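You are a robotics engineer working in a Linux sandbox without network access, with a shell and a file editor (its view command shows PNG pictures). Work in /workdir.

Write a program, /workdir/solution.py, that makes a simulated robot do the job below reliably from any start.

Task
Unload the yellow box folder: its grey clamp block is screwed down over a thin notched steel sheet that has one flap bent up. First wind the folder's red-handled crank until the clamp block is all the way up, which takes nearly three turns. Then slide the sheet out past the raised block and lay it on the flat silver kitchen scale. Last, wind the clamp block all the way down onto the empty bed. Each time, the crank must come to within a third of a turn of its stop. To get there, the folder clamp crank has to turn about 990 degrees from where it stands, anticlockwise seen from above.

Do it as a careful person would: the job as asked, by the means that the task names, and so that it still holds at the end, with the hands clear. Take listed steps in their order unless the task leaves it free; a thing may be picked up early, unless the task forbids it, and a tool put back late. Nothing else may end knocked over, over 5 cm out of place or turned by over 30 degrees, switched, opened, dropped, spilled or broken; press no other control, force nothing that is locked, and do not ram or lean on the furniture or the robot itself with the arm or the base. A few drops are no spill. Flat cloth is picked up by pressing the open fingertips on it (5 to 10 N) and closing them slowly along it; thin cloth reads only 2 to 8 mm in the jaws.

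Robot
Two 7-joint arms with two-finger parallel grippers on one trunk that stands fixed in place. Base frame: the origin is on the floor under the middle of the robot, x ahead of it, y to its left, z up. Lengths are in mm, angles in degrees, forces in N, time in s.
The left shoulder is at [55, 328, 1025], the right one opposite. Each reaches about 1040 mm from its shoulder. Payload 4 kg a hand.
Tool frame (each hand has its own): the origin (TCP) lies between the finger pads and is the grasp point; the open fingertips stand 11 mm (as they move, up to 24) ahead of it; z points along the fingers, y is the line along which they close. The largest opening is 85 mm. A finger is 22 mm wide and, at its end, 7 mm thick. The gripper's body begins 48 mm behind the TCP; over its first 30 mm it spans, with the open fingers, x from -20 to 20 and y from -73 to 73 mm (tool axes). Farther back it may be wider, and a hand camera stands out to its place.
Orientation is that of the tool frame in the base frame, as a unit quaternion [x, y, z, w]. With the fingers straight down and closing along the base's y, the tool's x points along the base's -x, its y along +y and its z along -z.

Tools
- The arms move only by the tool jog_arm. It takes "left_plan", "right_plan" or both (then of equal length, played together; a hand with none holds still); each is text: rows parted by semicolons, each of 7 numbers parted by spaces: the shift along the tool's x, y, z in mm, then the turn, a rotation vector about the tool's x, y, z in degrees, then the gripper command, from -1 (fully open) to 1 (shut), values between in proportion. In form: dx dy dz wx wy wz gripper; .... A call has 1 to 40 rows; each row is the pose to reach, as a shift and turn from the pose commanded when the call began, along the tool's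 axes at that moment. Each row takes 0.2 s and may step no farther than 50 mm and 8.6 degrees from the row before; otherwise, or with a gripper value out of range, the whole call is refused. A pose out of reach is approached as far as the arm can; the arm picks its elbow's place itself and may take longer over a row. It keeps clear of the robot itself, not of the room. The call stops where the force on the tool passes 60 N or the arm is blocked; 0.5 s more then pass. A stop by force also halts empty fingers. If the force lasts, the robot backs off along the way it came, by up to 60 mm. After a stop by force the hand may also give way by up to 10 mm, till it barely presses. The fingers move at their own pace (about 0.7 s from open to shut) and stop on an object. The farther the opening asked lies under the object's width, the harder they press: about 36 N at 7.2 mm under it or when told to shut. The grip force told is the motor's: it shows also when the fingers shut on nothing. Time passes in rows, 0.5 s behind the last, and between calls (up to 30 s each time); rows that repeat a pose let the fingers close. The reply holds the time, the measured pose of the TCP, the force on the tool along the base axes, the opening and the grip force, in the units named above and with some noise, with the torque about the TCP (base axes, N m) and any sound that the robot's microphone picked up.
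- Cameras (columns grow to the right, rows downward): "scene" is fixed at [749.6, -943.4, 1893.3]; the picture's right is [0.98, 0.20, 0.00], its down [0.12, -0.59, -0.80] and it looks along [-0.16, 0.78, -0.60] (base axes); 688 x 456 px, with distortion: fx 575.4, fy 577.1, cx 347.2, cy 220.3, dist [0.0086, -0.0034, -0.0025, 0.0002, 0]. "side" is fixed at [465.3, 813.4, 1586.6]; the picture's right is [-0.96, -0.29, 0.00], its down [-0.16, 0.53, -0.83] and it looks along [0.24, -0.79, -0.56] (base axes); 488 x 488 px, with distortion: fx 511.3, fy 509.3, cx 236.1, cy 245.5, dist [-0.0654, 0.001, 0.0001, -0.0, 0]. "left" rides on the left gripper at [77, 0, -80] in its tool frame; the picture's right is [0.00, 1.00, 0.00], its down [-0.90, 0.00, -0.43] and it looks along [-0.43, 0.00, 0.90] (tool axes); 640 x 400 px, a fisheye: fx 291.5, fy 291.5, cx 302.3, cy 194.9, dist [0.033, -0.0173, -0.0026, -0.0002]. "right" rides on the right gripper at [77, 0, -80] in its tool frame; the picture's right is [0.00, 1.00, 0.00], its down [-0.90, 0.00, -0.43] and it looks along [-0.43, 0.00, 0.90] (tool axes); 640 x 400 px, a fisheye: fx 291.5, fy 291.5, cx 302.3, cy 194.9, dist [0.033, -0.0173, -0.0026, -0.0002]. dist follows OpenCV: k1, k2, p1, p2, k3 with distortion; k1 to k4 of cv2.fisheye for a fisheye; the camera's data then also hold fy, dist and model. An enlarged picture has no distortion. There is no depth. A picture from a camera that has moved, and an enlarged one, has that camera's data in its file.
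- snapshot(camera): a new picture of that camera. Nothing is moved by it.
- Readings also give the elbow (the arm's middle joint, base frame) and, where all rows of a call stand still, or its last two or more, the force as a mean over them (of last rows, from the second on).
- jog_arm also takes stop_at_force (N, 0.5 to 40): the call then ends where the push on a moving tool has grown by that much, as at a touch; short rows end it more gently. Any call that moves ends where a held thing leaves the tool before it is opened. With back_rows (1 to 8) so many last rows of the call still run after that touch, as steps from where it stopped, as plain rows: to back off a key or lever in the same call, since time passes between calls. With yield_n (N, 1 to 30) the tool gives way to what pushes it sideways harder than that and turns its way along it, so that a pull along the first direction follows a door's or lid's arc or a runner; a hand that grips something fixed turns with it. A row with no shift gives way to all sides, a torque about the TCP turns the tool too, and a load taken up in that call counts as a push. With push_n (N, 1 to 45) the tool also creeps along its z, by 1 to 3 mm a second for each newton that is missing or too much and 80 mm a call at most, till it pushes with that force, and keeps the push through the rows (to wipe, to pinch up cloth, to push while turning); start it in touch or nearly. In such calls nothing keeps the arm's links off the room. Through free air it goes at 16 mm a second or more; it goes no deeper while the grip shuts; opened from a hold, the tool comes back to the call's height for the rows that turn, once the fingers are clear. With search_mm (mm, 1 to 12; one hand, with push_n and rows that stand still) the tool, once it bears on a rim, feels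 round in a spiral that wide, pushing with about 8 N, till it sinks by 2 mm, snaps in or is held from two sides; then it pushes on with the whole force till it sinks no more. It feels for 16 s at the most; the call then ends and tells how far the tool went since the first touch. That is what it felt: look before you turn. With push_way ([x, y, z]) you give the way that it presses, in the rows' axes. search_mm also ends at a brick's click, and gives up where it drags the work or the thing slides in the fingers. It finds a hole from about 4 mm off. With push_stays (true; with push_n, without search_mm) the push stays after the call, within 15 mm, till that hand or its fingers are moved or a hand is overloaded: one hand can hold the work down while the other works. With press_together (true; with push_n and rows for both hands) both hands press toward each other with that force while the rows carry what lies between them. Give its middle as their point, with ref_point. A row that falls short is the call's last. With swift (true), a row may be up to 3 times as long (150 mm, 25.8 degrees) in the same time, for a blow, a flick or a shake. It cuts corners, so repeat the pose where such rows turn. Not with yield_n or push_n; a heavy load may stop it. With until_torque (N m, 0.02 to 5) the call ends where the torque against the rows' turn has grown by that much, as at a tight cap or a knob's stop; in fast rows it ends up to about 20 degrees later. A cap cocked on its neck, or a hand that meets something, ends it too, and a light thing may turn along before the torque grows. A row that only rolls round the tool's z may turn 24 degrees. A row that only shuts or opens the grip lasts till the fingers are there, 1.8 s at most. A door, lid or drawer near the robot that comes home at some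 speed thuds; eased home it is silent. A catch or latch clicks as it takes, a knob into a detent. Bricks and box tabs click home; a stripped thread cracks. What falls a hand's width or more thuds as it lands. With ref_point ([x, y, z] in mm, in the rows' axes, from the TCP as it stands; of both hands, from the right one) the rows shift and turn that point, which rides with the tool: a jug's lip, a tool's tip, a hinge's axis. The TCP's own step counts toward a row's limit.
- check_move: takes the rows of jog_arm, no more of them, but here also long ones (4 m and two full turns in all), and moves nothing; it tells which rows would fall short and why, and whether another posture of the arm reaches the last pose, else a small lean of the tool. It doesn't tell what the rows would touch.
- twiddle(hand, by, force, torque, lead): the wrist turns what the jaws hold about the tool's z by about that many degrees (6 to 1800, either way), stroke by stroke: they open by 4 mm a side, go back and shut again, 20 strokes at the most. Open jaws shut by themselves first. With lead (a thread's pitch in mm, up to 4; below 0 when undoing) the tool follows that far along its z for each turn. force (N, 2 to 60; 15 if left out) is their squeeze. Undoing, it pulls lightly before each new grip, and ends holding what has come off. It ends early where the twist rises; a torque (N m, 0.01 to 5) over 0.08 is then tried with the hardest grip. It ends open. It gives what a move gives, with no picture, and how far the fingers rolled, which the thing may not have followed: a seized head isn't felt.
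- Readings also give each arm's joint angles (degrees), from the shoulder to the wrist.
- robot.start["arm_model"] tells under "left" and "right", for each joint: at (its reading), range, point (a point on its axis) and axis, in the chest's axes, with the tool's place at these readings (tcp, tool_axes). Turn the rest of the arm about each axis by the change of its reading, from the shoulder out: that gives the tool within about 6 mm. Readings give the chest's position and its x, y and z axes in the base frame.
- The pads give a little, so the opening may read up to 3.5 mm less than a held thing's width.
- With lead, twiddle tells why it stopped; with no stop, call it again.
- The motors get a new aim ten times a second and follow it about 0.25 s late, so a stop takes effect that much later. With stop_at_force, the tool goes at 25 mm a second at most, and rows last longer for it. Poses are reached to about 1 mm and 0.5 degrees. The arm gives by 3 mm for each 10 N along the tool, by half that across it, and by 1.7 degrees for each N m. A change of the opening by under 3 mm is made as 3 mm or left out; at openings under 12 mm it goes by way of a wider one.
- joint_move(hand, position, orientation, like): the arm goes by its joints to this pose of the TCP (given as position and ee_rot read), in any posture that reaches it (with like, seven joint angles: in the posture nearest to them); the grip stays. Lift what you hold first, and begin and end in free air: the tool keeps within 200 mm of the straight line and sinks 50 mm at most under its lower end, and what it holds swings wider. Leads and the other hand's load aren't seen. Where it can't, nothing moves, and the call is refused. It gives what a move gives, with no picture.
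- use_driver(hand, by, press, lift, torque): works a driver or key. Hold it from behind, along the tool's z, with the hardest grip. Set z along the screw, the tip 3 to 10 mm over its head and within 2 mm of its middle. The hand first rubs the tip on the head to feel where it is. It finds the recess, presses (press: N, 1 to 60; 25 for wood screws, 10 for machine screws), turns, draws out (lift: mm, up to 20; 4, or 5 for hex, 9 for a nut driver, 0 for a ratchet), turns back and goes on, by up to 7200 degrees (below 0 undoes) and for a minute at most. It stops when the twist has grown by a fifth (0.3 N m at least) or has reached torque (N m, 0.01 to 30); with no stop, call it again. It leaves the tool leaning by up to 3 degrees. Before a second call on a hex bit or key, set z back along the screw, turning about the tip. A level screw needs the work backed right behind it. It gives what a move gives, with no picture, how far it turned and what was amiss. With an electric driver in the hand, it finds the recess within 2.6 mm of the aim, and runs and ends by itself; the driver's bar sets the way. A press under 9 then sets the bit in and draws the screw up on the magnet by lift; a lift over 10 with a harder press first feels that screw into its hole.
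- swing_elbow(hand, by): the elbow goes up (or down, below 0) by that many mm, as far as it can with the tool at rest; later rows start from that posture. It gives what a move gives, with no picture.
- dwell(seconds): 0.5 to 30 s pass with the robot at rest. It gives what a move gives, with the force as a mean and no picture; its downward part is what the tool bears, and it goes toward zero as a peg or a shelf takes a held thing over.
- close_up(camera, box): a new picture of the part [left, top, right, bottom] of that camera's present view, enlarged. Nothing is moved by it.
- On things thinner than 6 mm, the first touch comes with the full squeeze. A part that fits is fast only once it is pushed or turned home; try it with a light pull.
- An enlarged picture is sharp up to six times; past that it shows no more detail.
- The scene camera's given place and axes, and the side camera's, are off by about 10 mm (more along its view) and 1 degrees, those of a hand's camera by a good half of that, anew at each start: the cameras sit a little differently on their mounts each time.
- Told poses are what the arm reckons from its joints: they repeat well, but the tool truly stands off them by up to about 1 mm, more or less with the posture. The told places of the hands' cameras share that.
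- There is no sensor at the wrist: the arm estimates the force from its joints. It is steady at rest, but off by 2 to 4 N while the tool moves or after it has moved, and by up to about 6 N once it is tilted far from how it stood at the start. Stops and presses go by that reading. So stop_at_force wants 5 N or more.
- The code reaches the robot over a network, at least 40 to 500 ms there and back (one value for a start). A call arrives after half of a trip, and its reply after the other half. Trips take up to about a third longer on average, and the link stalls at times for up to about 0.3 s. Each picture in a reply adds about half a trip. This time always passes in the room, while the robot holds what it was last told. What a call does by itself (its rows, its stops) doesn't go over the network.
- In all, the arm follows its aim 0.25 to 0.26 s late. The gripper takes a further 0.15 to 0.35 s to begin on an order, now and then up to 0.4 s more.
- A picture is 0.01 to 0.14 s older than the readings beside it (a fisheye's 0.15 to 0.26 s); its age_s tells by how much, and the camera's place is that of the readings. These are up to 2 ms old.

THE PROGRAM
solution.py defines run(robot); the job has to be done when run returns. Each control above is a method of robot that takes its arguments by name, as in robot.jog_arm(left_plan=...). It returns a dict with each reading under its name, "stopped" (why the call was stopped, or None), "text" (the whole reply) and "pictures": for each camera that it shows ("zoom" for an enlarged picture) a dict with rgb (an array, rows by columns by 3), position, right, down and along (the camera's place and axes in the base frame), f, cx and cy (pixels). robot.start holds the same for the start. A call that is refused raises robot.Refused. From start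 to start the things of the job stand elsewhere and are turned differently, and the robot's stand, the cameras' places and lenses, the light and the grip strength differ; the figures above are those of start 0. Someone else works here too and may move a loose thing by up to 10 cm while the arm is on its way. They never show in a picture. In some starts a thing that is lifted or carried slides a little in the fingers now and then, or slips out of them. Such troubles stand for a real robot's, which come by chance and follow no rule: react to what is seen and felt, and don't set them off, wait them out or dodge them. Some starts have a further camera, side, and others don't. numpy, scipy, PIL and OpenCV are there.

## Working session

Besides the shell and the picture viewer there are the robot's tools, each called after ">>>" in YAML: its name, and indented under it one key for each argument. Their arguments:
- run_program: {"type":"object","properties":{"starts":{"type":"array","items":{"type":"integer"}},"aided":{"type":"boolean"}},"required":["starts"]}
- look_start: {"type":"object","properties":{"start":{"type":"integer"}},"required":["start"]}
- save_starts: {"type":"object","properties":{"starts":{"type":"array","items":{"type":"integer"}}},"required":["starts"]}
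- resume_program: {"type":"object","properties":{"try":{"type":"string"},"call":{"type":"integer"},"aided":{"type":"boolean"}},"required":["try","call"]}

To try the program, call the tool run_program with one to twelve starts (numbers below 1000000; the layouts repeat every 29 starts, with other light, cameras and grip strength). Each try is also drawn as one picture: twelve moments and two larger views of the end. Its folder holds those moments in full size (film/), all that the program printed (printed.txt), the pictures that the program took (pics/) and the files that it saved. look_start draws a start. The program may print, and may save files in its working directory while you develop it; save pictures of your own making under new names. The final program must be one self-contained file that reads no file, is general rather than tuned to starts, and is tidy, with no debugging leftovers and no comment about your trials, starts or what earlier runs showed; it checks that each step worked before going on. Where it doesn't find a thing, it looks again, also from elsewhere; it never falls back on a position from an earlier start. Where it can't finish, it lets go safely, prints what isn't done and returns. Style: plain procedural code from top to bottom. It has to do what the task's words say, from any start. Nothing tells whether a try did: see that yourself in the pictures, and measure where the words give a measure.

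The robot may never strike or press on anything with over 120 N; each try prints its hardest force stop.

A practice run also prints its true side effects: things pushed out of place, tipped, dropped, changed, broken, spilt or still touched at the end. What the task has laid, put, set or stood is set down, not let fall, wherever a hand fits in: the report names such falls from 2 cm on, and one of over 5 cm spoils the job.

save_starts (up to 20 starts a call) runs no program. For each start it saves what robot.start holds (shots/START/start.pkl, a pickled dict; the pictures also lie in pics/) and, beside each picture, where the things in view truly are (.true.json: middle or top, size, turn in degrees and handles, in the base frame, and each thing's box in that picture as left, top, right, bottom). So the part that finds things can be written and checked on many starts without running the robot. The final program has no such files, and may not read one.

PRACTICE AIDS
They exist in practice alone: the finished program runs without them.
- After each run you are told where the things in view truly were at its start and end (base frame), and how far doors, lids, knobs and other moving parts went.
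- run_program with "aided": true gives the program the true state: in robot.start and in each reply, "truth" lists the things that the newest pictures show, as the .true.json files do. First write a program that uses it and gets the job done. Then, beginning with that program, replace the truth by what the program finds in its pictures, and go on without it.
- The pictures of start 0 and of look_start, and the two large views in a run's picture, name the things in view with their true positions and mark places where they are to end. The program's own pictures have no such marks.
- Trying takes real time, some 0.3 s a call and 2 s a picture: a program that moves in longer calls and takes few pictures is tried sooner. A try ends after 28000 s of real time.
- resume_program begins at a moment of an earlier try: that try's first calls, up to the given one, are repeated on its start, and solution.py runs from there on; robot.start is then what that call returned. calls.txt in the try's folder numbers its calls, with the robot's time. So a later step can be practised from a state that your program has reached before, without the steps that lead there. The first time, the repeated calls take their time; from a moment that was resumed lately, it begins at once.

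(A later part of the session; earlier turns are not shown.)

>>> run_program:
  starts: [1,2,7,11,0,256,349,194]
  aided: true

```text
start 1: the program ran to its end; ended at 208 s after 81 calls; force stops 0; side effects: none; picture: runs/012_start1/film.png
truly, at the start (base frame, mm): folder clamp crank middle [719.0, 230.0, 1141.0], turned to 90.0 degrees (shut 0.0, open 1080.0); notched steel blank middle [630.0, 230.0, 961.0], turned 90.0 degrees; kitchen scale middle [660.0, -230.0, 869.0], turned 0.0 degrees; long flap middle [552.0, 230.0, 961.0], turned to 0.0 degrees (shut 0.0, open 90.0); folder apron lever middle [540.0, 230.0, 942.0], turned to -0.0 degrees (shut 0.0, open 93.0); end flap middle [630.0, 320.0, 984.0], turned to 90.0 degrees (shut 0.0, open 90.0); folder clamp finger middle [678.0, 230.0, 989.0], slid to 2.0 (shut 0.0, open 24.0); end flap middle [630.0, 117.0, 961.0], turned to 1.0 degrees (shut 0.0, open 90.0); long flap middle [709.0, 230.0, 962.0], turned to 3.2 degrees (shut 0.0, open 90.0); kitchen scale tare button middle [715.0, -316.0, 879.0], slid to -0.0 (shut 0.0, open 2.0)
truly, at the end (base frame, mm): folder clamp crank middle [682.0, 193.0, 1139.0], turned to 0.0 degrees (shut 0.0, open 1080.0); notched steel blank middle [639.0, -218.0, 879.0], turned 55.0 degrees; kitchen scale middle [660.0, -230.0, 869.0], turned 0.0 degrees; end flap middle [575.0, -311.0, 879.0], turned to 1.0 degrees (shut 0.0, open 90.0); long flap middle [575.0, -173.0, 878.0], turned to -0.0 degrees (shut 0.0, open 90.0); folder apron lever middle [540.0, 230.0, 942.0], turned to -0.0 degrees (shut 0.0, open 93.0); folder clamp finger middle [678.0, 230.0, 987.0], slid to -0.0 (shut 0.0, open 24.0); long flap middle [704.0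, -263.0, 880.0], turned to 3.2 degrees (shut 0.0, open 90.0); kitchen scale tare button middle [715.0, -316.0, 879.0], slid to -0.0 (shut 0.0, open 2.0); end flap middle [690.0, -144.0, 902.0], turned to 89.8 degrees (shut 0.0, open 90.0)
truly, parts that move: folder clamp crank turns from 0 (shut) to 1080 (open) degrees: 90 at the start, -0 to 1080 on the way, 0 at the end; long flap turns from 0 (shut) to 90 (open) degrees: 0 at the start, 0 to 0 on the way, -0 at the end; folder apron lever turns from 0 (shut) to 93 (open) degrees: -0 at the start, -0 to -0 on the way, -0 at the end; end flap turns from 0 (shut) to 90 (open) degrees: 90 at the start, 90 to 90 on the way, 90 at the end; folder clamp finger slides from 0 (shut) to 24 (open) mm: 2 at the start, -0 to 24 on the way, -0 at the end; end flap turns from 0 (shut) to 90 (open) degrees: 1 at the start, 1 to 1 on the way, 1 at the end; long flap turns from 0 (shut) to 90 (open) degrees: 3.2 at the start, 3.2 to 3.2 on the way, 3.2 at the end; kitchen scale tare button slides from 0 (shut) to 2 (open) mm: -0 at the start, -0 to -0 on the way, -0 at the end
Done: the sheet lies on the scale and the clamp block is down on the empty bed.

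start 2: the program ran to its end; ended at 255 s after 122 calls; force stops 0; side effects: none; picture: runs/012_start2/film.png
truly, at the start (base frame, mm): folder clamp crank middle [719.0, 180.0, 1141.0], turned to 90.0 degrees (shut 0.0, open 1080.0); notched steel blank middle [630.0, 180.0, 961.0], turned 90.0 degrees; kitchen scale middle [660.0, -280.0, 869.0], turned 0.0 degrees; long flap middle [552.0, 180.0, 961.0], turned to 0.0 degrees (shut 0.0, open 90.0); folder apron lever middle [540.0, 180.0, 942.0], turned to -0.0 degrees (shut 0.0, open 93.0); end flap middle [630.0, 270.0, 984.0], turned to 90.0 degrees (shut 0.0, open 90.0); folder clamp finger middle [678.0, 180.0, 989.0], slid to 2.0 (shut 0.0, open 24.0); long flap middle [709.0, 180.0, 962.0], turned to 3.2 degrees (shut 0.0, open 90.0); end flap middle [630.0, 67.0, 961.0], turned to 1.0 degrees (shut 0.0, open 90.0); kitchen scale tare button middle [715.0, -366.0, 879.0], slid to -0.0 (shut 0.0, open 2.0)
truly, at the end (base frame, mm): folder clamp crank middle [682.0, 143.0, 1139.0], turned to 0.0 degrees (shut 0.0, open 1080.0); notched steel blank middle [639.0, -269.0, 878.0], turned 55.0 degrees; kitchen scale middle [660.0, -280.0, 869.0], turned 0.0 degrees; end flap middle [574.0, -362.0, 879.0], turned to 1.0 degrees (shut 0.0, open 90.0); long flap middle [574.0, -224.0, 878.0], turned to -0.0 degrees (shut 0.0, open 90.0); folder apron lever middle [540.0, 180.0, 942.0], turned to -0.0 degrees (shut 0.0, open 93.0); folder clamp finger middle [678.0, 180.0, 987.0], slid to -0.0 (shut 0.0, open 24.0); long flap middle [703.0, -314.0, 880.0], turned to 3.2 degrees (shut 0.0, open 90.0); end flap middle [690.0, -195.0, 902.0], turned to 89.8 degrees (shut 0.0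, open 90.0); kitchen scale tare button middle [715.0, -366.0, 879.0], slid to -0.0 (shut 0.0, open 2.0)
truly, parts that move: folder clamp crank turns from 0 (shut) to 1080 (open) degrees: 90 at the start, 0 to 1080 on the way, 0 at the end; long flap turns from 0 (shut) to 90 (open) degrees: 0 at the start, 0 to 0 on the way, -0 at the end; folder apron lever turns from 0 (shut) to 93 (open) degrees: -0 at the start, -0 to -0 on the way, -0 at the end; end flap turns from 0 (shut) to 90 (open) degrees: 90 at the start, 90 to 90 on the way, 90 at the end; folder clamp finger slides from 0 (shut) to 24 (open) mm: 2 at the start, -0 to 24 on the way, -0 at the end; long flap turns from 0 (shut) to 90 (open) degrees: 3.2 at the start, 3.2 to 3.2 on the way, 3.2 at the end; end flap turns from 0 (shut) to 90 (open) degrees: 1 at the start, 1 to 1 on the way, 1 at the end; kitchen scale tare button slides from 0 (shut) to 2 (open) mm: -0 at the start, -0 to -0 on the way, -0 at the end
Done: the sheet lies on the scale and the clamp block is down on the empty bed.

start 7: the program ran to its end; ended at 191 s after 81 calls; force stops 0; side effects: none; picture: runs/012_start7/film.png
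truly, at the start (base frame, mm): folder clamp crank middle [719.0, 330.0, 1141.0], turned to 90.0 degrees (shut 0.0, open 1080.0); notched steel blank middle [630.0, 330.0, 961.0], turned 90.0 degrees; kitchen scale middle [660.0, -130.0, 869.0], turned 0.0 degrees; long flap middle [552.0, 330.0, 961.0], turned to 0.0 degrees (shut 0.0, open 90.0); folder apron lever middle [540.0, 330.0, 942.0], turned to -0.0 degrees (shut 0.0, open 93.0); end flap middle [630.0, 420.0, 984.0], turned to 90.0 degrees (shut 0.0, open 90.0); end flap middle [630.0, 217.0, 961.0], turned to 1.0 degrees (shut 0.0, open 90.0); folder clamp finger middle [678.0, 330.0, 989.0], slid to 2.0 (shut 0.0, open 24.0); long flap middle [709.0, 330.0, 962.0], turned to 3.2 degrees (shut 0.0, open 90.0); batch card middle [610.0, -590.0, 860.0], turned -90.0 degrees; kitchen scale tare button middle [715.0, -216.0, 879.0], slid to -0.0 (shut 0.0, open 2.0)
truly, at the end (base frame, mm): folder clamp crank middle [682.0, 293.0, 1139.0], turned to -0.0 degrees (shut 0.0, open 1080.0); notched steel blank middle [640.0, -122.0, 878.0], turned 55.0 degrees; kitchen scale middle [660.0, -130.0, 869.0], turned 0.0 degrees; end flap middle [576.0, -215.0, 879.0], turned to 1.0 degrees (shut 0.0, open 90.0); folder apron lever middle [540.0, 330.0, 942.0], turned to -0.0 degrees (shut 0.0, open 93.0); folder clamp finger middle [678.0, 330.0, 987.0], slid to -0.0 (shut 0.0, open 24.0); long flap middle [576.0, -77.0, 878.0], turned to -0.0 degrees (shut 0.0, open 90.0); batch card middle [610.0, -590.0, 860.0], turned -90.0 degrees; kitchen scale tare button middle [715.0, -216.0, 879.0], slid to -0.0 (shut 0.0, open 2.0); long flap middle [705.0, -167.0, 880.0], turned to 3.2 degrees (shut 0.0, open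 90.0)
truly, parts that move: folder clamp crank turns from 0 (shut) to 1080 (open) degrees: 90 at the start, -0 to 1080 on the way, -0 at the end; long flap turns from 0 (shut) to 90 (open) degrees: 0 at the start, 0 to 0 on the way, -0 at the end; folder apron lever turns from 0 (shut) to 93 (open) degrees: -0 at the start, -0 to -0 on the way, -0 at the end; end flap turns from 0 (shut) to 90 (open) degrees: 90 at the start, 90 to 90 on the way, 90 at the end; end flap turns from 0 (shut) to 90 (open) degrees: 1 at the start, 1 to 1 on the way, 1 at the end; folder clamp finger slides from 0 (shut) to 24 (open) mm: 2 at the start, -0 to 24 on the way, -0 at the end; long flap turns from 0 (shut) to 90 (open) degrees: 3.2 at the start, 3.2 to 3.2 on the way, 3.2 at the end; kitchen scale tare button slides from 0 (shut) to 2 (open) mm: -0 at the start, -0 to -0 on the way, -0 at the end
Done: the sheet lies on the scale and the clamp block is down on the empty bed.

start 11: the program ran to its end; ended at 201 s after 81 calls; force stops 0; side effects: none; picture: runs/012_start11/film.png
truly, at the start (base frame, mm): folder clamp crank middle [719.0, 280.0, 1141.0], turned to 90.0 degrees (shut 0.0, open 1080.0); notched steel blank middle [630.0, 280.0, 961.0], turned 90.0 degrees; kitchen scale middle [660.0, -180.0, 869.0], turned 0.0 degrees; long flap middle [552.0, 280.0, 961.0], turned to 0.0 degrees (shut 0.0, open 90.0); folder apron lever middle [540.0, 280.0, 942.0], turned to -0.0 degrees (shut 0.0, open 93.0); end flap middle [630.0, 370.0, 984.0], turned to 90.0 degrees (shut 0.0, open 90.0); folder clamp finger middle [678.0, 280.0, 989.0], slid to 2.0 (shut 0.0, open 24.0); end flap middle [630.0, 167.0, 961.0], turned to 1.0 degrees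 (shut 0.0, open 90.0); long flap middle [709.0, 280.0, 962.0], turned to 3.2 degrees (shut 0.0, open 90.0); kitchen scale tare button middle [715.0, -266.0, 879.0], slid to -0.0 (shut 0.0, open 2.0)
truly, at the end (base frame, mm): folder clamp crank middle [682.0, 243.0, 1139.0], turned to 0.3 degrees (shut 0.0, open 1080.0); notched steel blank middle [642.0, -167.0, 878.0], turned 55.0 degrees; kitchen scale middle [660.0, -180.0, 869.0], turned 0.0 degrees; end flap middle [577.0, -260.0, 879.0], turned to 1.0 degrees (shut 0.0, open 90.0); long flap middle [577.0, -122.0, 878.0], turned to -0.0 degrees (shut 0.0, open 90.0); folder apron lever middle [540.0, 280.0, 942.0], turned to -0.0 degrees (shut 0.0, open 93.0); folder clamp finger middle [678.0, 280.0, 987.0], slid to 0.0 (shut 0.0, open 24.0); kitchen scale tare button middle [715.0, -266.0, 879.0], slid to -0.0 (shut 0.0, open 2.0); long flap middle [706.0, -212.0, 880.0], turned to 3.2 degrees (shut 0.0, open 90.0)
truly, parts that move: folder clamp crank turns from 0 (shut) to 1080 (open) degrees: 90 at the start, -0 to 1080 on the way, 0.3 at the end; long flap turns from 0 (shut) to 90 (open) degrees: 0 at the start, 0 to 0 on the way, -0 at the end; folder apron lever turns from 0 (shut) to 93 (open) degrees: -0 at the start, -0 to -0 on the way, -0 at the end; end flap turns from 0 (shut) to 90 (open) degrees: 90 at the start, 90 to 90 on the way, 90 at the end; folder clamp finger slides from 0 (shut) to 24 (open) mm: 2 at the start, -0 to 24 on the way, 0 at the end; end flap turns from 0 (shut) to 90 (open) degrees: 1 at the start, 1 to 1 on the way, 1 at the end; long flap turns from 0 (shut) to 90 (open) degrees: 3.2 at the start, 3.2 to 3.2 on the way, 3.2 at the end; kitchen scale tare button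 slides from 0 (shut) to 2 (open) mm: -0 at the start, -0 to -0 on the way, -0 at the end
Done: the sheet lies on the scale and the clamp block is down on the empty bed.

start 0: the program ran to its end; ended at 258 s after 121 calls; force stops 0; side effects: none; picture: runs/012_start0/film.png
truly, at the start (base frame, mm): folder clamp crank middle [769.0, 330.0, 1141.0], turned to 90.0 degrees (shut 0.0, open 1080.0); notched steel blank middle [680.0, 330.0, 961.0], turned 90.0 degrees; kitchen scale middle [710.0, -130.0, 869.0], turned 0.0 degrees; long flap middle [602.0, 330.0, 961.0], turned to 0.0 degrees (shut 0.0, open 90.0); folder apron lever middle [590.0, 330.0, 942.0], turned to -0.0 degrees (shut 0.0, open 93.0); end flap middle [680.0, 420.0, 984.0], turned to 90.0 degrees (shut 0.0, open 90.0); end flap middle [680.0, 217.0, 961.0], turned to 1.0 degrees (shut 0.0, open 90.0); folder clamp finger middle [728.0, 330.0, 989.0], slid to 2.0 (shut 0.0, open 24.0); long flap middle [759.0, 330.0, 962.0], turned to 3.2 degrees (shut 0.0, open 90.0)
truly, at the end (base frame, mm): folder clamp crank middle [732.0, 293.0, 1139.0], turned to 0.1 degrees (shut 0.0, open 1080.0); notched steel blank middle [689.0, -120.0, 878.0], turned 55.0 degrees; kitchen scale middle [710.0, -130.0, 869.0], turned 0.0 degrees; end flap middle [625.0, -213.0, 879.0], turned to 1.0 degrees (shut 0.0, open 90.0); folder apron lever middle [590.0, 330.0, 942.0], turned to -0.0 degrees (shut 0.0, open 93.0); folder clamp finger middle [728.0, 330.0, 987.0], slid to 0.0 (shut 0.0, open 24.0); long flap middle [624.0, -75.0, 878.0], turned to -0.0 degrees (shut 0.0, open 90.0)
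truly, parts that move: folder clamp crank turns from 0 (shut) to 1080 (open) degrees: 90 at the start, -0 to 1080 on the way, 0.1 at the end; long flap turns from 0 (shut) to 90 (open) degrees: 0 at the start, 0 to 0 on the way, -0 at the end; folder apron lever turns from 0 (shut) to 93 (open) degrees: -0 at the start, -0 to -0 on the way, -0 at the end; end flap turns from 0 (shut) to 90 (open) degrees: 90 at the start, 90 to 90 on the way, 90 at the end; end flap turns from 0 (shut) to 90 (open) degrees: 1 at the start, 1 to 1 on the way, 1 at the end; folder clamp finger slides from 0 (shut) to 24 (open) mm: 2 at the start, -0 to 24 on the way, 0 at the end; long flap turns from 0 (shut) to 90 (open) degrees: 3.2 at the start, 3.2 to 3.2 on the way, 3.2 at the end; long flap turns from 0 (shut) to 90 (open) degrees: 0 at the start, 0 to 0 on the way, -0 at the end
Done: the sheet lies on the scale and the clamp block is down on the empty bed.

start 256: the program ran to its end; ended at 248 s after 105 calls; force stops 0; side effects: none; picture: runs/012_start256/film.png
truly, at the start (base frame, mm): folder clamp crank middle [769.0, 230.0, 1141.0], turned to 90.0 degrees (shut 0.0, open 1080.0); notched steel blank middle [680.0, 230.0, 961.0], turned 90.0 degrees; kitchen scale middle [710.0, -230.0, 869.0], turned 0.0 degrees; long flap middle [602.0, 230.0, 961.0], turned to 0.0 degrees (shut 0.0, open 90.0); folder apron lever middle [590.0, 230.0, 942.0], turned to -0.0 degrees (shut 0.0, open 93.0); end flap middle [680.0, 320.0, 984.0], turned to 90.0 degrees (shut 0.0, open 90.0); folder clamp finger middle [728.0, 230.0, 989.0], slid to 2.0 (shut 0.0, open 24.0); end flap middle [680.0, 117.0, 961.0], turned to 1.0 degrees (shut 0.0, open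 90.0); long flap middle [759.0, 230.0, 962.0], turned to 3.2 degrees (shut 0.0, open 90.0)
truly, at the end (base frame, mm): folder clamp crank middle [732.0, 193.0, 1139.0], turned to 0.1 degrees (shut 0.0, open 1080.0); notched steel blank middle [689.0, -220.0, 879.0], turned 55.0 degrees; kitchen scale middle [710.0, -230.0, 869.0], turned 0.0 degrees; end flap middle [624.0, -313.0, 879.0], turned to 1.0 degrees (shut 0.0, open 90.0); long flap middle [625.0, -175.0, 878.0], turned to -0.0 degrees (shut 0.0, open 90.0); folder apron lever middle [590.0, 230.0, 942.0], turned to -0.0 degrees (shut 0.0, open 93.0); folder clamp finger middle [728.0, 230.0, 987.0], slid to 0.0 (shut 0.0, open 24.0)
truly, parts that move: folder clamp crank turns from 0 (shut) to 1080 (open) degrees: 90 at the start, 0 to 1080 on the way, 0.1 at the end; long flap turns from 0 (shut) to 90 (open) degrees: 0 at the start, 0 to 0 on the way, -0 at the end; folder apron lever turns from 0 (shut) to 93 (open) degrees: -0 at the start, -0 to -0 on the way, -0 at the end; end flap turns from 0 (shut) to 90 (open) degrees: 90 at the start, 90 to 90 on the way, 90 at the end; folder clamp finger slides from 0 (shut) to 24 (open) mm: 2 at the start, -0 to 24 on the way, 0 at the end; end flap turns from 0 (shut) to 90 (open) degrees: 1 at the start, 1 to 1 on the way, 1 at the end; long flap turns from 0 (shut) to 90 (open) degrees: 3.2 at the start, 3.2 to 3.2 on the way, 3.2 at the end; end flap turns from 0 (shut) to 90 (open) degrees: 90 at the start, 1 to 90 on the way, 1 at the end
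Done: the sheet lies on the scale and the clamp block is down on the empty bed.

start 349: the program ran to its end; ended at 206 s after 81 calls; force stops 0; side effects: none; picture: runs/012_start349/film.png
truly, at the start (base frame, mm): folder clamp crank middle [719.0, 230.0, 1141.0], turned to 90.0 degrees (shut 0.0, open 1080.0); notched steel blank middle [630.0, 230.0, 961.0], turned 90.0 degrees; kitchen scale middle [660.0, -230.0, 869.0], turned 0.0 degrees; long flap middle [552.0, 230.0, 961.0], turned to 0.0 degrees (shut 0.0, open 90.0); folder apron lever middle [540.0, 230.0, 942.0], turned to -0.0 degrees (shut 0.0, open 93.0); end flap middle [630.0, 320.0, 984.0], turned to 90.0 degrees (shut 0.0, open 90.0); folder clamp finger middle [678.0, 230.0, 989.0], slid to 2.0 (shut 0.0, open 24.0); end flap middle [630.0, 117.0, 961.0], turned to 1.0 degrees (shut 0.0, open 90.0); long flap middle [709.0, 230.0, 962.0], turned to 3.2 degrees (shut 0.0, open 90.0); kitchen scale tare button middle [715.0, -316.0, 879.0], slid to -0.0 (shut 0.0, open 2.0)
truly, at the end (base frame, mm): folder clamp crank middle [682.0, 193.0, 1139.0], turned to 0.0 degrees (shut 0.0, open 1080.0); notched steel blank middle [641.0, -217.0, 878.0], turned 55.0 degrees; kitchen scale middle [660.0, -230.0, 869.0], turned 0.0 degrees; end flap middle [576.0, -310.0, 879.0], turned to 1.0 degrees (shut 0.0, open 90.0); long flap middle [577.0, -172.0, 878.0], turned to -0.0 degrees (shut 0.0, open 90.0); folder apron lever middle [540.0, 230.0, 942.0], turned to -0.0 degrees (shut 0.0, open 93.0); folder clamp finger middle [678.0, 230.0, 987.0], slid to 0.0 (shut 0.0, open 24.0); long flap middle [705.0, -262.0, 880.0], turned to 3.2 degrees (shut 0.0, open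 90.0); kitchen scale tare button middle [715.0, -316.0, 879.0], slid to -0.0 (shut 0.0, open 2.0); end flap middle [693.0, -143.0, 902.0], turned to 89.8 degrees (shut 0.0, open 90.0)
truly, parts that move: folder clamp crank turns from 0 (shut) to 1080 (open) degrees: 90 at the start, -0 to 1080 on the way, 0 at the end; long flap turns from 0 (shut) to 90 (open) degrees: 0 at the start, 0 to 0 on the way, -0 at the end; folder apron lever turns from 0 (shut) to 93 (open) degrees: -0 at the start, -0 to -0 on the way, -0 at the end; end flap turns from 0 (shut) to 90 (open) degrees: 90 at the start, 90 to 90 on the way, 90 at the end; folder clamp finger slides from 0 (shut) to 24 (open) mm: 2 at the start, -0 to 24 on the way, 0 at the end; end flap turns from 0 (shut) to 90 (open) degrees: 1 at the start, 1 to 1 on the way, 1 at the end; long flap turns from 0 (shut) to 90 (open) degrees: 3.2 at the start, 3.2 to 3.2 on the way, 3.2 at the end; kitchen scale tare button slides from 0 (shut) to 2 (open) mm: -0 at the start, -0 to -0 on the way, -0 at the end
Done: the sheet lies on the scale and the clamp block is down on the empty bed.

start 194: the program ran to its end; ended at 173 s after 81 calls; force stops 0; side effects: none; picture: runs/012_start194/film.png
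truly, at the start (base frame, mm): folder clamp crank middle [769.0, 130.0, 1141.0], turned to 90.0 degrees (shut 0.0, open 1080.0); notched steel blank middle [680.0, 130.0, 961.0], turned 90.0 degrees; kitchen scale middle [710.0, -330.0, 869.0], turned 0.0 degrees; long flap middle [602.0, 130.0, 961.0], turned to 0.0 degrees (shut 0.0, open 90.0); folder apron lever middle [590.0, 130.0, 942.0], turned to -0.0 degrees (shut 0.0, open 93.0); end flap middle [680.0, 220.0, 984.0], turned to 90.0 degrees (shut 0.0, open 90.0); folder clamp finger middle [728.0, 130.0, 989.0], slid to 2.0 (shut 0.0, open 24.0)
truly, at the end (base frame, mm): folder clamp crank middle [732.0, 93.0, 1139.0], turned to 0.0 degrees (shut 0.0, open 1080.0); notched steel blank middle [688.0, -318.0, 878.0], turned 55.0 degrees; kitchen scale middle [710.0, -330.0, 869.0], turned 0.0 degrees; long flap middle [624.0, -273.0, 878.0], turned to -0.0 degrees (shut 0.0, open 90.0); end flap middle [623.0, -411.0, 879.0], turned to 1.0 degrees (shut 0.0, open 90.0); folder apron lever middle [590.0, 130.0, 942.0], turned to -0.0 degrees (shut 0.0, open 93.0); folder clamp finger middle [728.0, 130.0, 987.0], slid to -0.0 (shut 0.0, open 24.0); end flap middle [740.0, -245.0, 902.0], turned to 89.8 degrees (shut 0.0, open 90.0)
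truly, parts that move: folder clamp crank turns from 0 (shut) to 1080 (open) degrees: 90 at the start, -0 to 1080 on the way, 0 at the end; long flap turns from 0 (shut) to 90 (open) degrees: 0 at the start, 0 to 0 on the way, -0 at the end; folder apron lever turns from 0 (shut) to 93 (open) degrees: -0 at the start, -0 to -0 on the way, -0 at the end; end flap turns from 0 (shut) to 90 (open) degrees: 90 at the start, 90 to 90 on the way, 90 at the end; folder clamp finger slides from 0 (shut) to 24 (open) mm: 2 at the start, -0 to 24 on the way, -0 at the end; end flap turns from 0 (shut) to 90 (open) degrees: 90 at the start, 90 to 90 on the way, 90 at the end; end flap turns from 0 (shut) to 90 (open) degrees: 1 at the start, 1 to 1 on the way, 1 at the end; long flap turns from 0 (shut) to 90 (open) degrees: 0 at the start, 0 to 0 on the way, -0 at the end
Done: the sheet lies on the scale and the clamp block is down on the empty bed.
```

```bash
cd /workdir && wc dev/p1.py dev/p2.py dev/hook.py && cat dev/p1.py
```

```text
  337  2039 15331 dev/p1.py
  368  2023 16250 dev/p2.py
   40   183  2190 dev/hook.py
  745  4245 33771 total
"""Unload the box folder: wind the clamp up, lay the sheet on the scale, wind the clamp down.

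The left arm does the job and finds everything with its own camera, by fitting the outlines
of the folder, the sheet and the scale to the edges in its pictures. Units: mm, degrees, N.
"""
import itertools

import cv2
import numpy as np
from scipy.spatial.transform import Rotation

X, Y, Z = np.eye(3)

# The folder's frame lies on the bed under the crank's axis, x to the back, z up.
BED_OVER_BENCH = 100
CRANK_RADIUS = 73
CRANK_RISE = 8 / 360
HANDLE_HEIGHT = 229
UPPER_STOP, LOWER_STOP = 990, -90
SHEET_SEAT = np.array([-52.0, 0, 0])

# The sheet's frame lies under the middle of its base, with the bent flap at +y.
SHEET_CORNERS = np.array([(-56.5, 91, 1.8), (-104, 91, 2), (-104, -91, 2), (-56.5, -91, 1.8), (-56.5, -139.4, 1.8),
                          (56.5, -139.4, 1.8), (56.5, -91, 1.8), (104, -91, 4.6), (104, 91, 4.6), (56.5, 91, 1.8)])
FLAP_CORNERS = np.array([(56.5, 90, 0), (56.5, 89, 48.5), (-56.5, 89, 48.5), (-56.5, 90, 0)])
PINCH_POINT = np.array([-26.0, 90, 31])

# The scale's frame lies in the middle of its top.
SCALE_HEIGHT = 18
SCALE_BUTTON = np.array([55.0, -86, 2])

# How far a first guess may be off: shifts along x, y, z, then turns about them.
FOLDER_SLACK = np.array([50, 50, 50, 0, 0, 10])
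MOUNT_SLACK = np.array([4, 4, 9, 0.5, 0.5, 0.5])
LEVEL_SLACK = np.array([15, 15, 1, 0, 0, 5])
HELD_SLACK = np.array([10, 1, 10, 1.5, 8, 0.7])
LOOSE_SLACK = np.array([20, 20, 20, 10, 10, 8])

# The left arm, its posture with the elbow out to the side, and the gripper commands.
SHOULDER = np.array([55.0, 328, 1025])
WRIST_TO_TCP = 309
POSTURE = [-25, 33, -65, 105, 90, 45, -80]
OPEN, ROUND_HANDLE, ROUND_FLAP, SHUT = -1, -0.3, 0.3, 1


# ---------------------------------------------------------------- geometry
# A pose is a pair: position and rotation matrix.

def unit(v):
    return v / np.maximum(np.linalg.norm(v, axis=-1, keepdims=True), 1e-9)


def turn(degrees):
    """Rotation matrix for a rotation vector."""
    return Rotation.from_rotvec(np.radians(degrees)).as_matrix()


def turn_of(rotation):
    """Rotation vector of a rotation matrix."""
    return np.degrees(Rotation.from_matrix(rotation).as_rotvec())


def heading(v):
    return np.degrees(np.arctan2(v[1], v[0]))


def yaw_of(pose):
    return heading(pose[1][:, 0])


def wrap(degrees):
    return (degrees + 180) % 360 - 180


def place(pose, points):
    return np.asarray(points, float) @ pose[1].T + pose[0]


def chain(a, b):
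    return place(a, b[0]), a[1] @ b[1]


def inverse(pose):
    return -pose[1].T @ pose[0], pose[1].T


def nudge(pose, change):
    """The pose shifted by change[:3] and turned by change[3:], in its own axes."""
    return chain(pose, (change[:3], turn(change[3:])))


def shifted(pose, by):
    return pose[0] + by, pose[1]


# ---------------------------------------------------------------- outlines
# An outline is an array of samples along edges. Each holds a point, the edge's direction,
# the outward normals of the two faces that meet there, and the edge's radius.

def edge(a, b, face1, face2, radius=0.0):
    a, b = np.array(a, float), np.array(b, float)
    count = max(1, int(np.linalg.norm(b - a) / 8))
    return np.array([[a + (b - a) * (k + 0.5) / count, unit(b - a), face1, face2, [radius] * 3]
                     for k in range(count)])


def block(low, high, radius, axes=(0, 1, 2)):
    """The rounded edges of a box that run along the given axes."""
    ends = {-1: np.array(low, float) + radius, 1: np.array(high, float) - radius}
    edges = []
    for axis, side1, side2 in itertools.product(axes, ends, ends):
        i, j = (axis + 1) % 3, (axis + 2) % 3
        a, b = ends[-1].copy(), ends[1].copy()
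        a[i] = b[i] = ends[side1][i]
        a[j] = b[j] = ends[side2][j]
        edges.append(edge(a, b, side1 * np.eye(3)[i], side2 * np.eye(3)[j], radius))
    return np.concatenate(edges)


def rim(corners, normal=Z):
    """The edges of a thin plate, along corners that run anticlockwise about its normal."""
    corners = np.array(corners, float)
    outs = unit(np.cross(np.diff(corners, axis=0), normal))
    return np.concatenate([edge(a, b, out, out) for a, b, out in zip(corners, corners[1:], outs)])


GANTRY = np.concatenate(
    [block([-19.5, -190, 116.5], [19.5, 190, 141], 2)]
    + [block([-19.5, y - 11.3, 25], [19.5, y + 11.3, 110], 2, axes=[2]) for y in (179, -179)]
    + [edge([-90, y, -7], [-230, y, -32], side, side, 6.8) for y in (157.7, -157.7) for side in (Y, -Y)])
GANTRY_CORE = np.array([(0, y, 129) for y in range(-180, 181, 10)]
                       + [(0, y, z) for y in (179, -179) for z in range(0, 120, 8)])
SHEET_BASE = rim(SHEET_CORNERS)
SHEET = np.concatenate([SHEET_BASE, rim(FLAP_CORNERS, -Y)])
SHEET_FRONT = SHEET[SHEET[:, 0, 0] < -45]
SCALE = rim([place(([67.5 * sx, 92.5 * sy, -1.5], turn(Z * (90 * quarter + a))), 18 * X)
             for quarter, (sx, sy) in enumerate([(1, 1), (-1, 1), (-1, -1), (1, -1), (1, 1)])
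             for a in (0, 30, 60, 90)][:-3])


# ---------------------------------------------------------------- pictures

def project(view, points):
    """Pixel places of base-frame points in a fisheye view."""
    seen = place(inverse(view['pose']), points)
    aside = np.linalg.norm(seen[..., :2], axis=-1, keepdims=True) + 1e-9
    angle = np.minimum(np.arctan2(aside, seen[..., 2:]), 1.4)
    bent = angle * np.polyval([*view['dist'][::-1], 1], angle ** 2)
    return seen[..., :2] / aside * bent * view['focal'] + view['centre']


def ray(view, pixel):
    """Base-frame direction in which the view sees a pixel."""
    flat = cv2.fisheye.undistortPoints(np.array([[(pixel - view['centre']) / view['focal']]]), np.eye(3), view['dist'])
    return view['pose'][1] @ unit(np.append(flat, 1))


def sample(image, pixels):
    """Image values at pixel places given as an array (rows, columns, 2)."""
    return cv2.remap(image, pixels.astype(np.float32), None, cv2.INTER_LINEAR, borderValue=0)


def hide(view, points, margin=7):
    """Mark what lies behind the hull of these points as not to be seen."""
    hull = cv2.convexHull(project(view, points).astype(np.int32))
    cv2.fillConvexPoly(view['free'], hull, 0)
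    cv2.polylines(view['free'], [hull], True, 0, 2 * margin)


def make_view(picture, tool, opening, mount):
    """A hand picture's camera model, its colour measures and the mask of what the fingers leave free."""
    axes = Rotation.from_matrix(np.column_stack([picture[name] for name in ('right', 'down', 'along')]))
    red, green, blue = cv2.split(cv2.GaussianBlur(np.asarray(picture['rgb'], np.float32), (0, 0), 0.8))
    total = red + green + blue + 20
    view = {'pose': nudge((np.array(picture['position'], float), axes.as_matrix()), mount),
            'focal': np.array([picture['f'], picture.get('fy', picture['f'])]),
            'centre': np.array([picture['cx'], picture['cy']]),
            'dist': np.array(picture['dist'], float),
            'yellow': (np.minimum(red, green) - blue) / total,
            'red': (red - green + np.minimum(blue - green, 0)) / total,
            'grey': (blue - red) / total,
            'light': np.log(total),
            'free': np.zeros_like(total)}
    rows, columns = np.indices(total.shape)
    lens = np.hypot(columns - picture['cx'], rows - picture['cy']) < 1.07 * picture['f']
    view['free'][8:-8, 8:-8] = lens[8:-8, 8:-8]
    half = opening / 2
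    finger = [(half - 1, 24 - half / 4), (half + 9, 24 - half / 4), (half - 1, -25), (half + 18, -25)]
    knuckle = [(half, -18), (half + 28, -18), (0, -55), (75, -55)]
    for side, part in itertools.product((1, -1), (finger, knuckle)):
        hide(view, place(tool, [(x, side * y, z) for y, z in part for x in (-12, 13)]))
    return view


def contrast(colour, drop):
    """How plainly an edge shows, above 1 if it does; drop(name) is a measure's fall across it."""
    if colour == 'yellow':
        return drop('yellow') / 0.06
    return np.hypot(np.maximum(drop('grey'), 0) / 0.06, drop('light') / 0.25)


def silhouette(view, outline, pose):
    """The outline's visible samples: their points in its own frame, pixels and outward image normals."""
    point, along, face1, face2, radius = outline.transpose(1, 0, 2)
    out = unit(np.cross(along, point - place(inverse(pose), view['pose'][0])))
    out *= np.sign(np.sum(out * (face1 + face2), 1))[:, None]
    point = point + out * radius
    pixel = project(view, place(pose, point))
    normal = unit(project(view, place(pose, point + along)) - pixel)[:, ::-1] * [1, -1]
    normal *= np.sign(np.sum(normal * (project(view, place(pose, point + out)) - pixel), 1))[:, None]
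    seen = np.minimum(np.sum(out * face1, 1), np.sum(out * face2, 1)) > 0.02
    seen &= sample(view['free'], pixel[None])[0] > 0.99
    return point[seen], pixel[seen], normal[seen]


def match_edges(view, colour, pixel, normal, reach):
    """For each sample: how far out along its normal the picture's edge lies, and whether there is one."""
    steps = np.arange(-reach - 2, reach + 2.1, 0.5)
    places = pixel[:, None] + normal[:, None] * steps[:, None]
    along = normal[:, None, ::-1] * [1, -1]

    def drop(name):
        profile = np.mean([sample(view[name], places + along * k) for k in (-1.5, 0, 1.5)], 0)
        return profile[:, :-6] - profile[:, 6:]

    strength, steps = contrast(colour, drop), steps[3:-3]
    best = np.argmax(strength[:, 1:-1] * np.exp(-0.5 * (steps[1:-1] / reach) ** 2), 1) + 1
    before, peak, after = (strength[np.arange(len(best)), best + k] for k in (-1, 0, 1))
    between = np.clip(0.5 * (after - before) / np.maximum(2 * peak - before - after, 1e-6), -1, 1)
    return steps[best] + 0.5 * between, peak > 1


def fit(views, outline, colour, guess, slack, mount_slack=np.zeros(6), reaches=(12, 8, 5, 3, 2)):
    """Pull an outline onto the edges in the views.

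    slack and mount_slack tell how far the guess and the camera's mount may be off. Returns the pose,
    the share of the visible samples that lie on an edge, and the correction of the mount.
    """
    spread, state, share = np.concatenate([slack, mount_slack]), np.zeros(12), 0.0

    def arranged(state):
        change = state * spread
        return nudge(guess, change[:6]), [dict(view, pose=nudge(view['pose'], change[6:])) for view in views]

    def misses(state):
        pose, corrected = arranged(state)
        return np.concatenate([np.sum((project(corrected[k], place(pose, points)) - targets) * normals, 1)
                               for k, points, targets, normals in matches])

    for reach in reaches:
        pose, corrected = arranged(state)
        matches, visible = [], 0
        for k, view in enumerate(corrected):
            points, pixels, normals = silhouette(view, outline, pose)
            if len(points):
                offsets, found = match_edges(view, colour, pixels, normals, reach)
                matches.append((k, points[found], (pixels + normals * offsets[:, None])[found], normals[found]))
                visible += len(points)
        if visible < 15:
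            return guess, 0.0, np.zeros(6)
        miss = misses(state)
        slope = np.column_stack([(misses(state + 0.01 * step) - miss) / 0.01 if free else 0 * miss
                                 for step, free in zip(np.eye(12), spread)])
        step = np.zeros(12)
        for _ in range(10):
            weighted = slope.T / (1 + ((miss + slope @ step) * 5 / reach) ** 2)
            step = -np.linalg.solve(weighted @ slope + 2 * np.eye(12), weighted @ miss + 2 * state)
        state = state + step
        share = np.sum(abs(miss + slope @ step) < 1.2) / visible
    return arranged(state)[0], share, (state * spread)[6:]


def scan(view, outline, centre, reach, yaws, count=4):
    """The likeliest poses of a flat steel outline that lies level within reach of centre."""
    cell = 3.0
    inner, border = int(reach / cell), int(np.linalg.norm(outline[:, 0], axis=1).max() / cell) + 1
    steps = np.arange(-inner - border, inner + border + 1) * cell
    pixels = project(view, centre + steps[:, None, None] * X + steps[None, :, None] * Y)
    hidden = cv2.erode(sample(view['free'], pixels), np.ones((3, 3))) < 0.99
    slopes = {name: np.dstack(np.gradient(cv2.GaussianBlur(sample(view[name], pixels), (0, 0), 0.8)))
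              for name in ('grey', 'light')}
    evidence = []
    for angle in range(0, 360, 15):
        strength = contrast('steel', lambda name: -2.5 * slopes[name] @ turn(Z * angle)[:2, 0])
        across = contrast('steel', lambda name: -2.5 * slopes[name] @ turn(Z * angle)[:2, 1])
        shown = np.clip((strength - across) / 2, 0, 1).astype(np.float32)
        evidence.append(np.where(hidden, 0.25, cv2.dilate(shown, np.ones((2, 2)))))
    size, found = 2 * inner + 1, []
    for yaw in yaws:
        cells = np.rint(outline[:, 0] @ turn(Z * yaw).T / cell).astype(int) + border
        sides = np.rint((heading(outline[:, 2].T) + yaw) / 15).astype(int) % 24
        score = sum(evidence[side][i:i + size, j:j + size] for (i, j, _), side in zip(cells, sides))
        i, j = np.unravel_index(np.argmax(score), score.shape)
        found.append((score[i, j], centre + cell * np.array([i - inner, j - inner, 0]), yaw))
    poses = []
    for _, position, yaw in sorted(found, key=lambda entry: -entry[0]):
        if all(np.linalg.norm(position - other[0]) > 15 or abs(wrap(yaw - yaw_of(other))) > 10 for other in poses):
            poses.append((position, turn(Z * yaw)))
    return poses[:count]


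# ---------------------------------------------------------------- finding things

def red_rays(view):
    """Directions in which the view sees red patches."""
    red = (view['red'] * view['free'] > 0.13).astype(np.uint8)
    _, _, stats, middles = cv2.connectedComponentsWithStats(red)
    return [ray(view, middle) for middle, area in zip(middles[1:], stats[1:, cv2.CC_STAT_AREA]) if area > 50]


def red_spots(first, second):
    """Places at which both views see something red."""
    for a, b in itertools.product(red_rays(first), red_rays(second)):
        apart = second['pose'][0] - first['pose'][0]
        s, t = np.linalg.lstsq(np.column_stack([a, -b]), apart, rcond=None)[0]
        if 120 < min(s, t) and max(s, t) < 1200 and np.linalg.norm(s * a - t * b - apart) < 25:
            yield first['pose'][0] + s * a


def handle_point(folder, angle):
    return place(folder, turn(Z * angle) @ X * CRANK_RADIUS + Z * (HANDLE_HEIGHT + CRANK_RISE * angle))


def spot_folder(views):
    """The folder's rough pose from two views: a yellow gantry under a red handle. None if there is none."""
    for spot in red_spots(*views):
        guesses = [(spot - handle_point((np.zeros(3), turn(Z * yaw)), angle), turn(Z * yaw))
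                   for yaw in range(-60, 61, 5) for angle in range(0, 360, 10)]
        cores = np.array([place(guess, GANTRY_CORE) for guess in guesses])
        yellowness = sum(sample(cv2.blur(np.clip(view['yellow'], 0.1, 0.2), (7, 7)), project(view, cores)).mean(1)
                         for view in views)
        pose, share, _ = fit(views, GANTRY, 'yellow', guesses[np.argmax(yellowness)], FOLDER_SLACK, MOUNT_SLACK,
                             reaches=(20, 14, 8, 5, 3, 2))
        if share > 0.5:
            return pose
    return None
```

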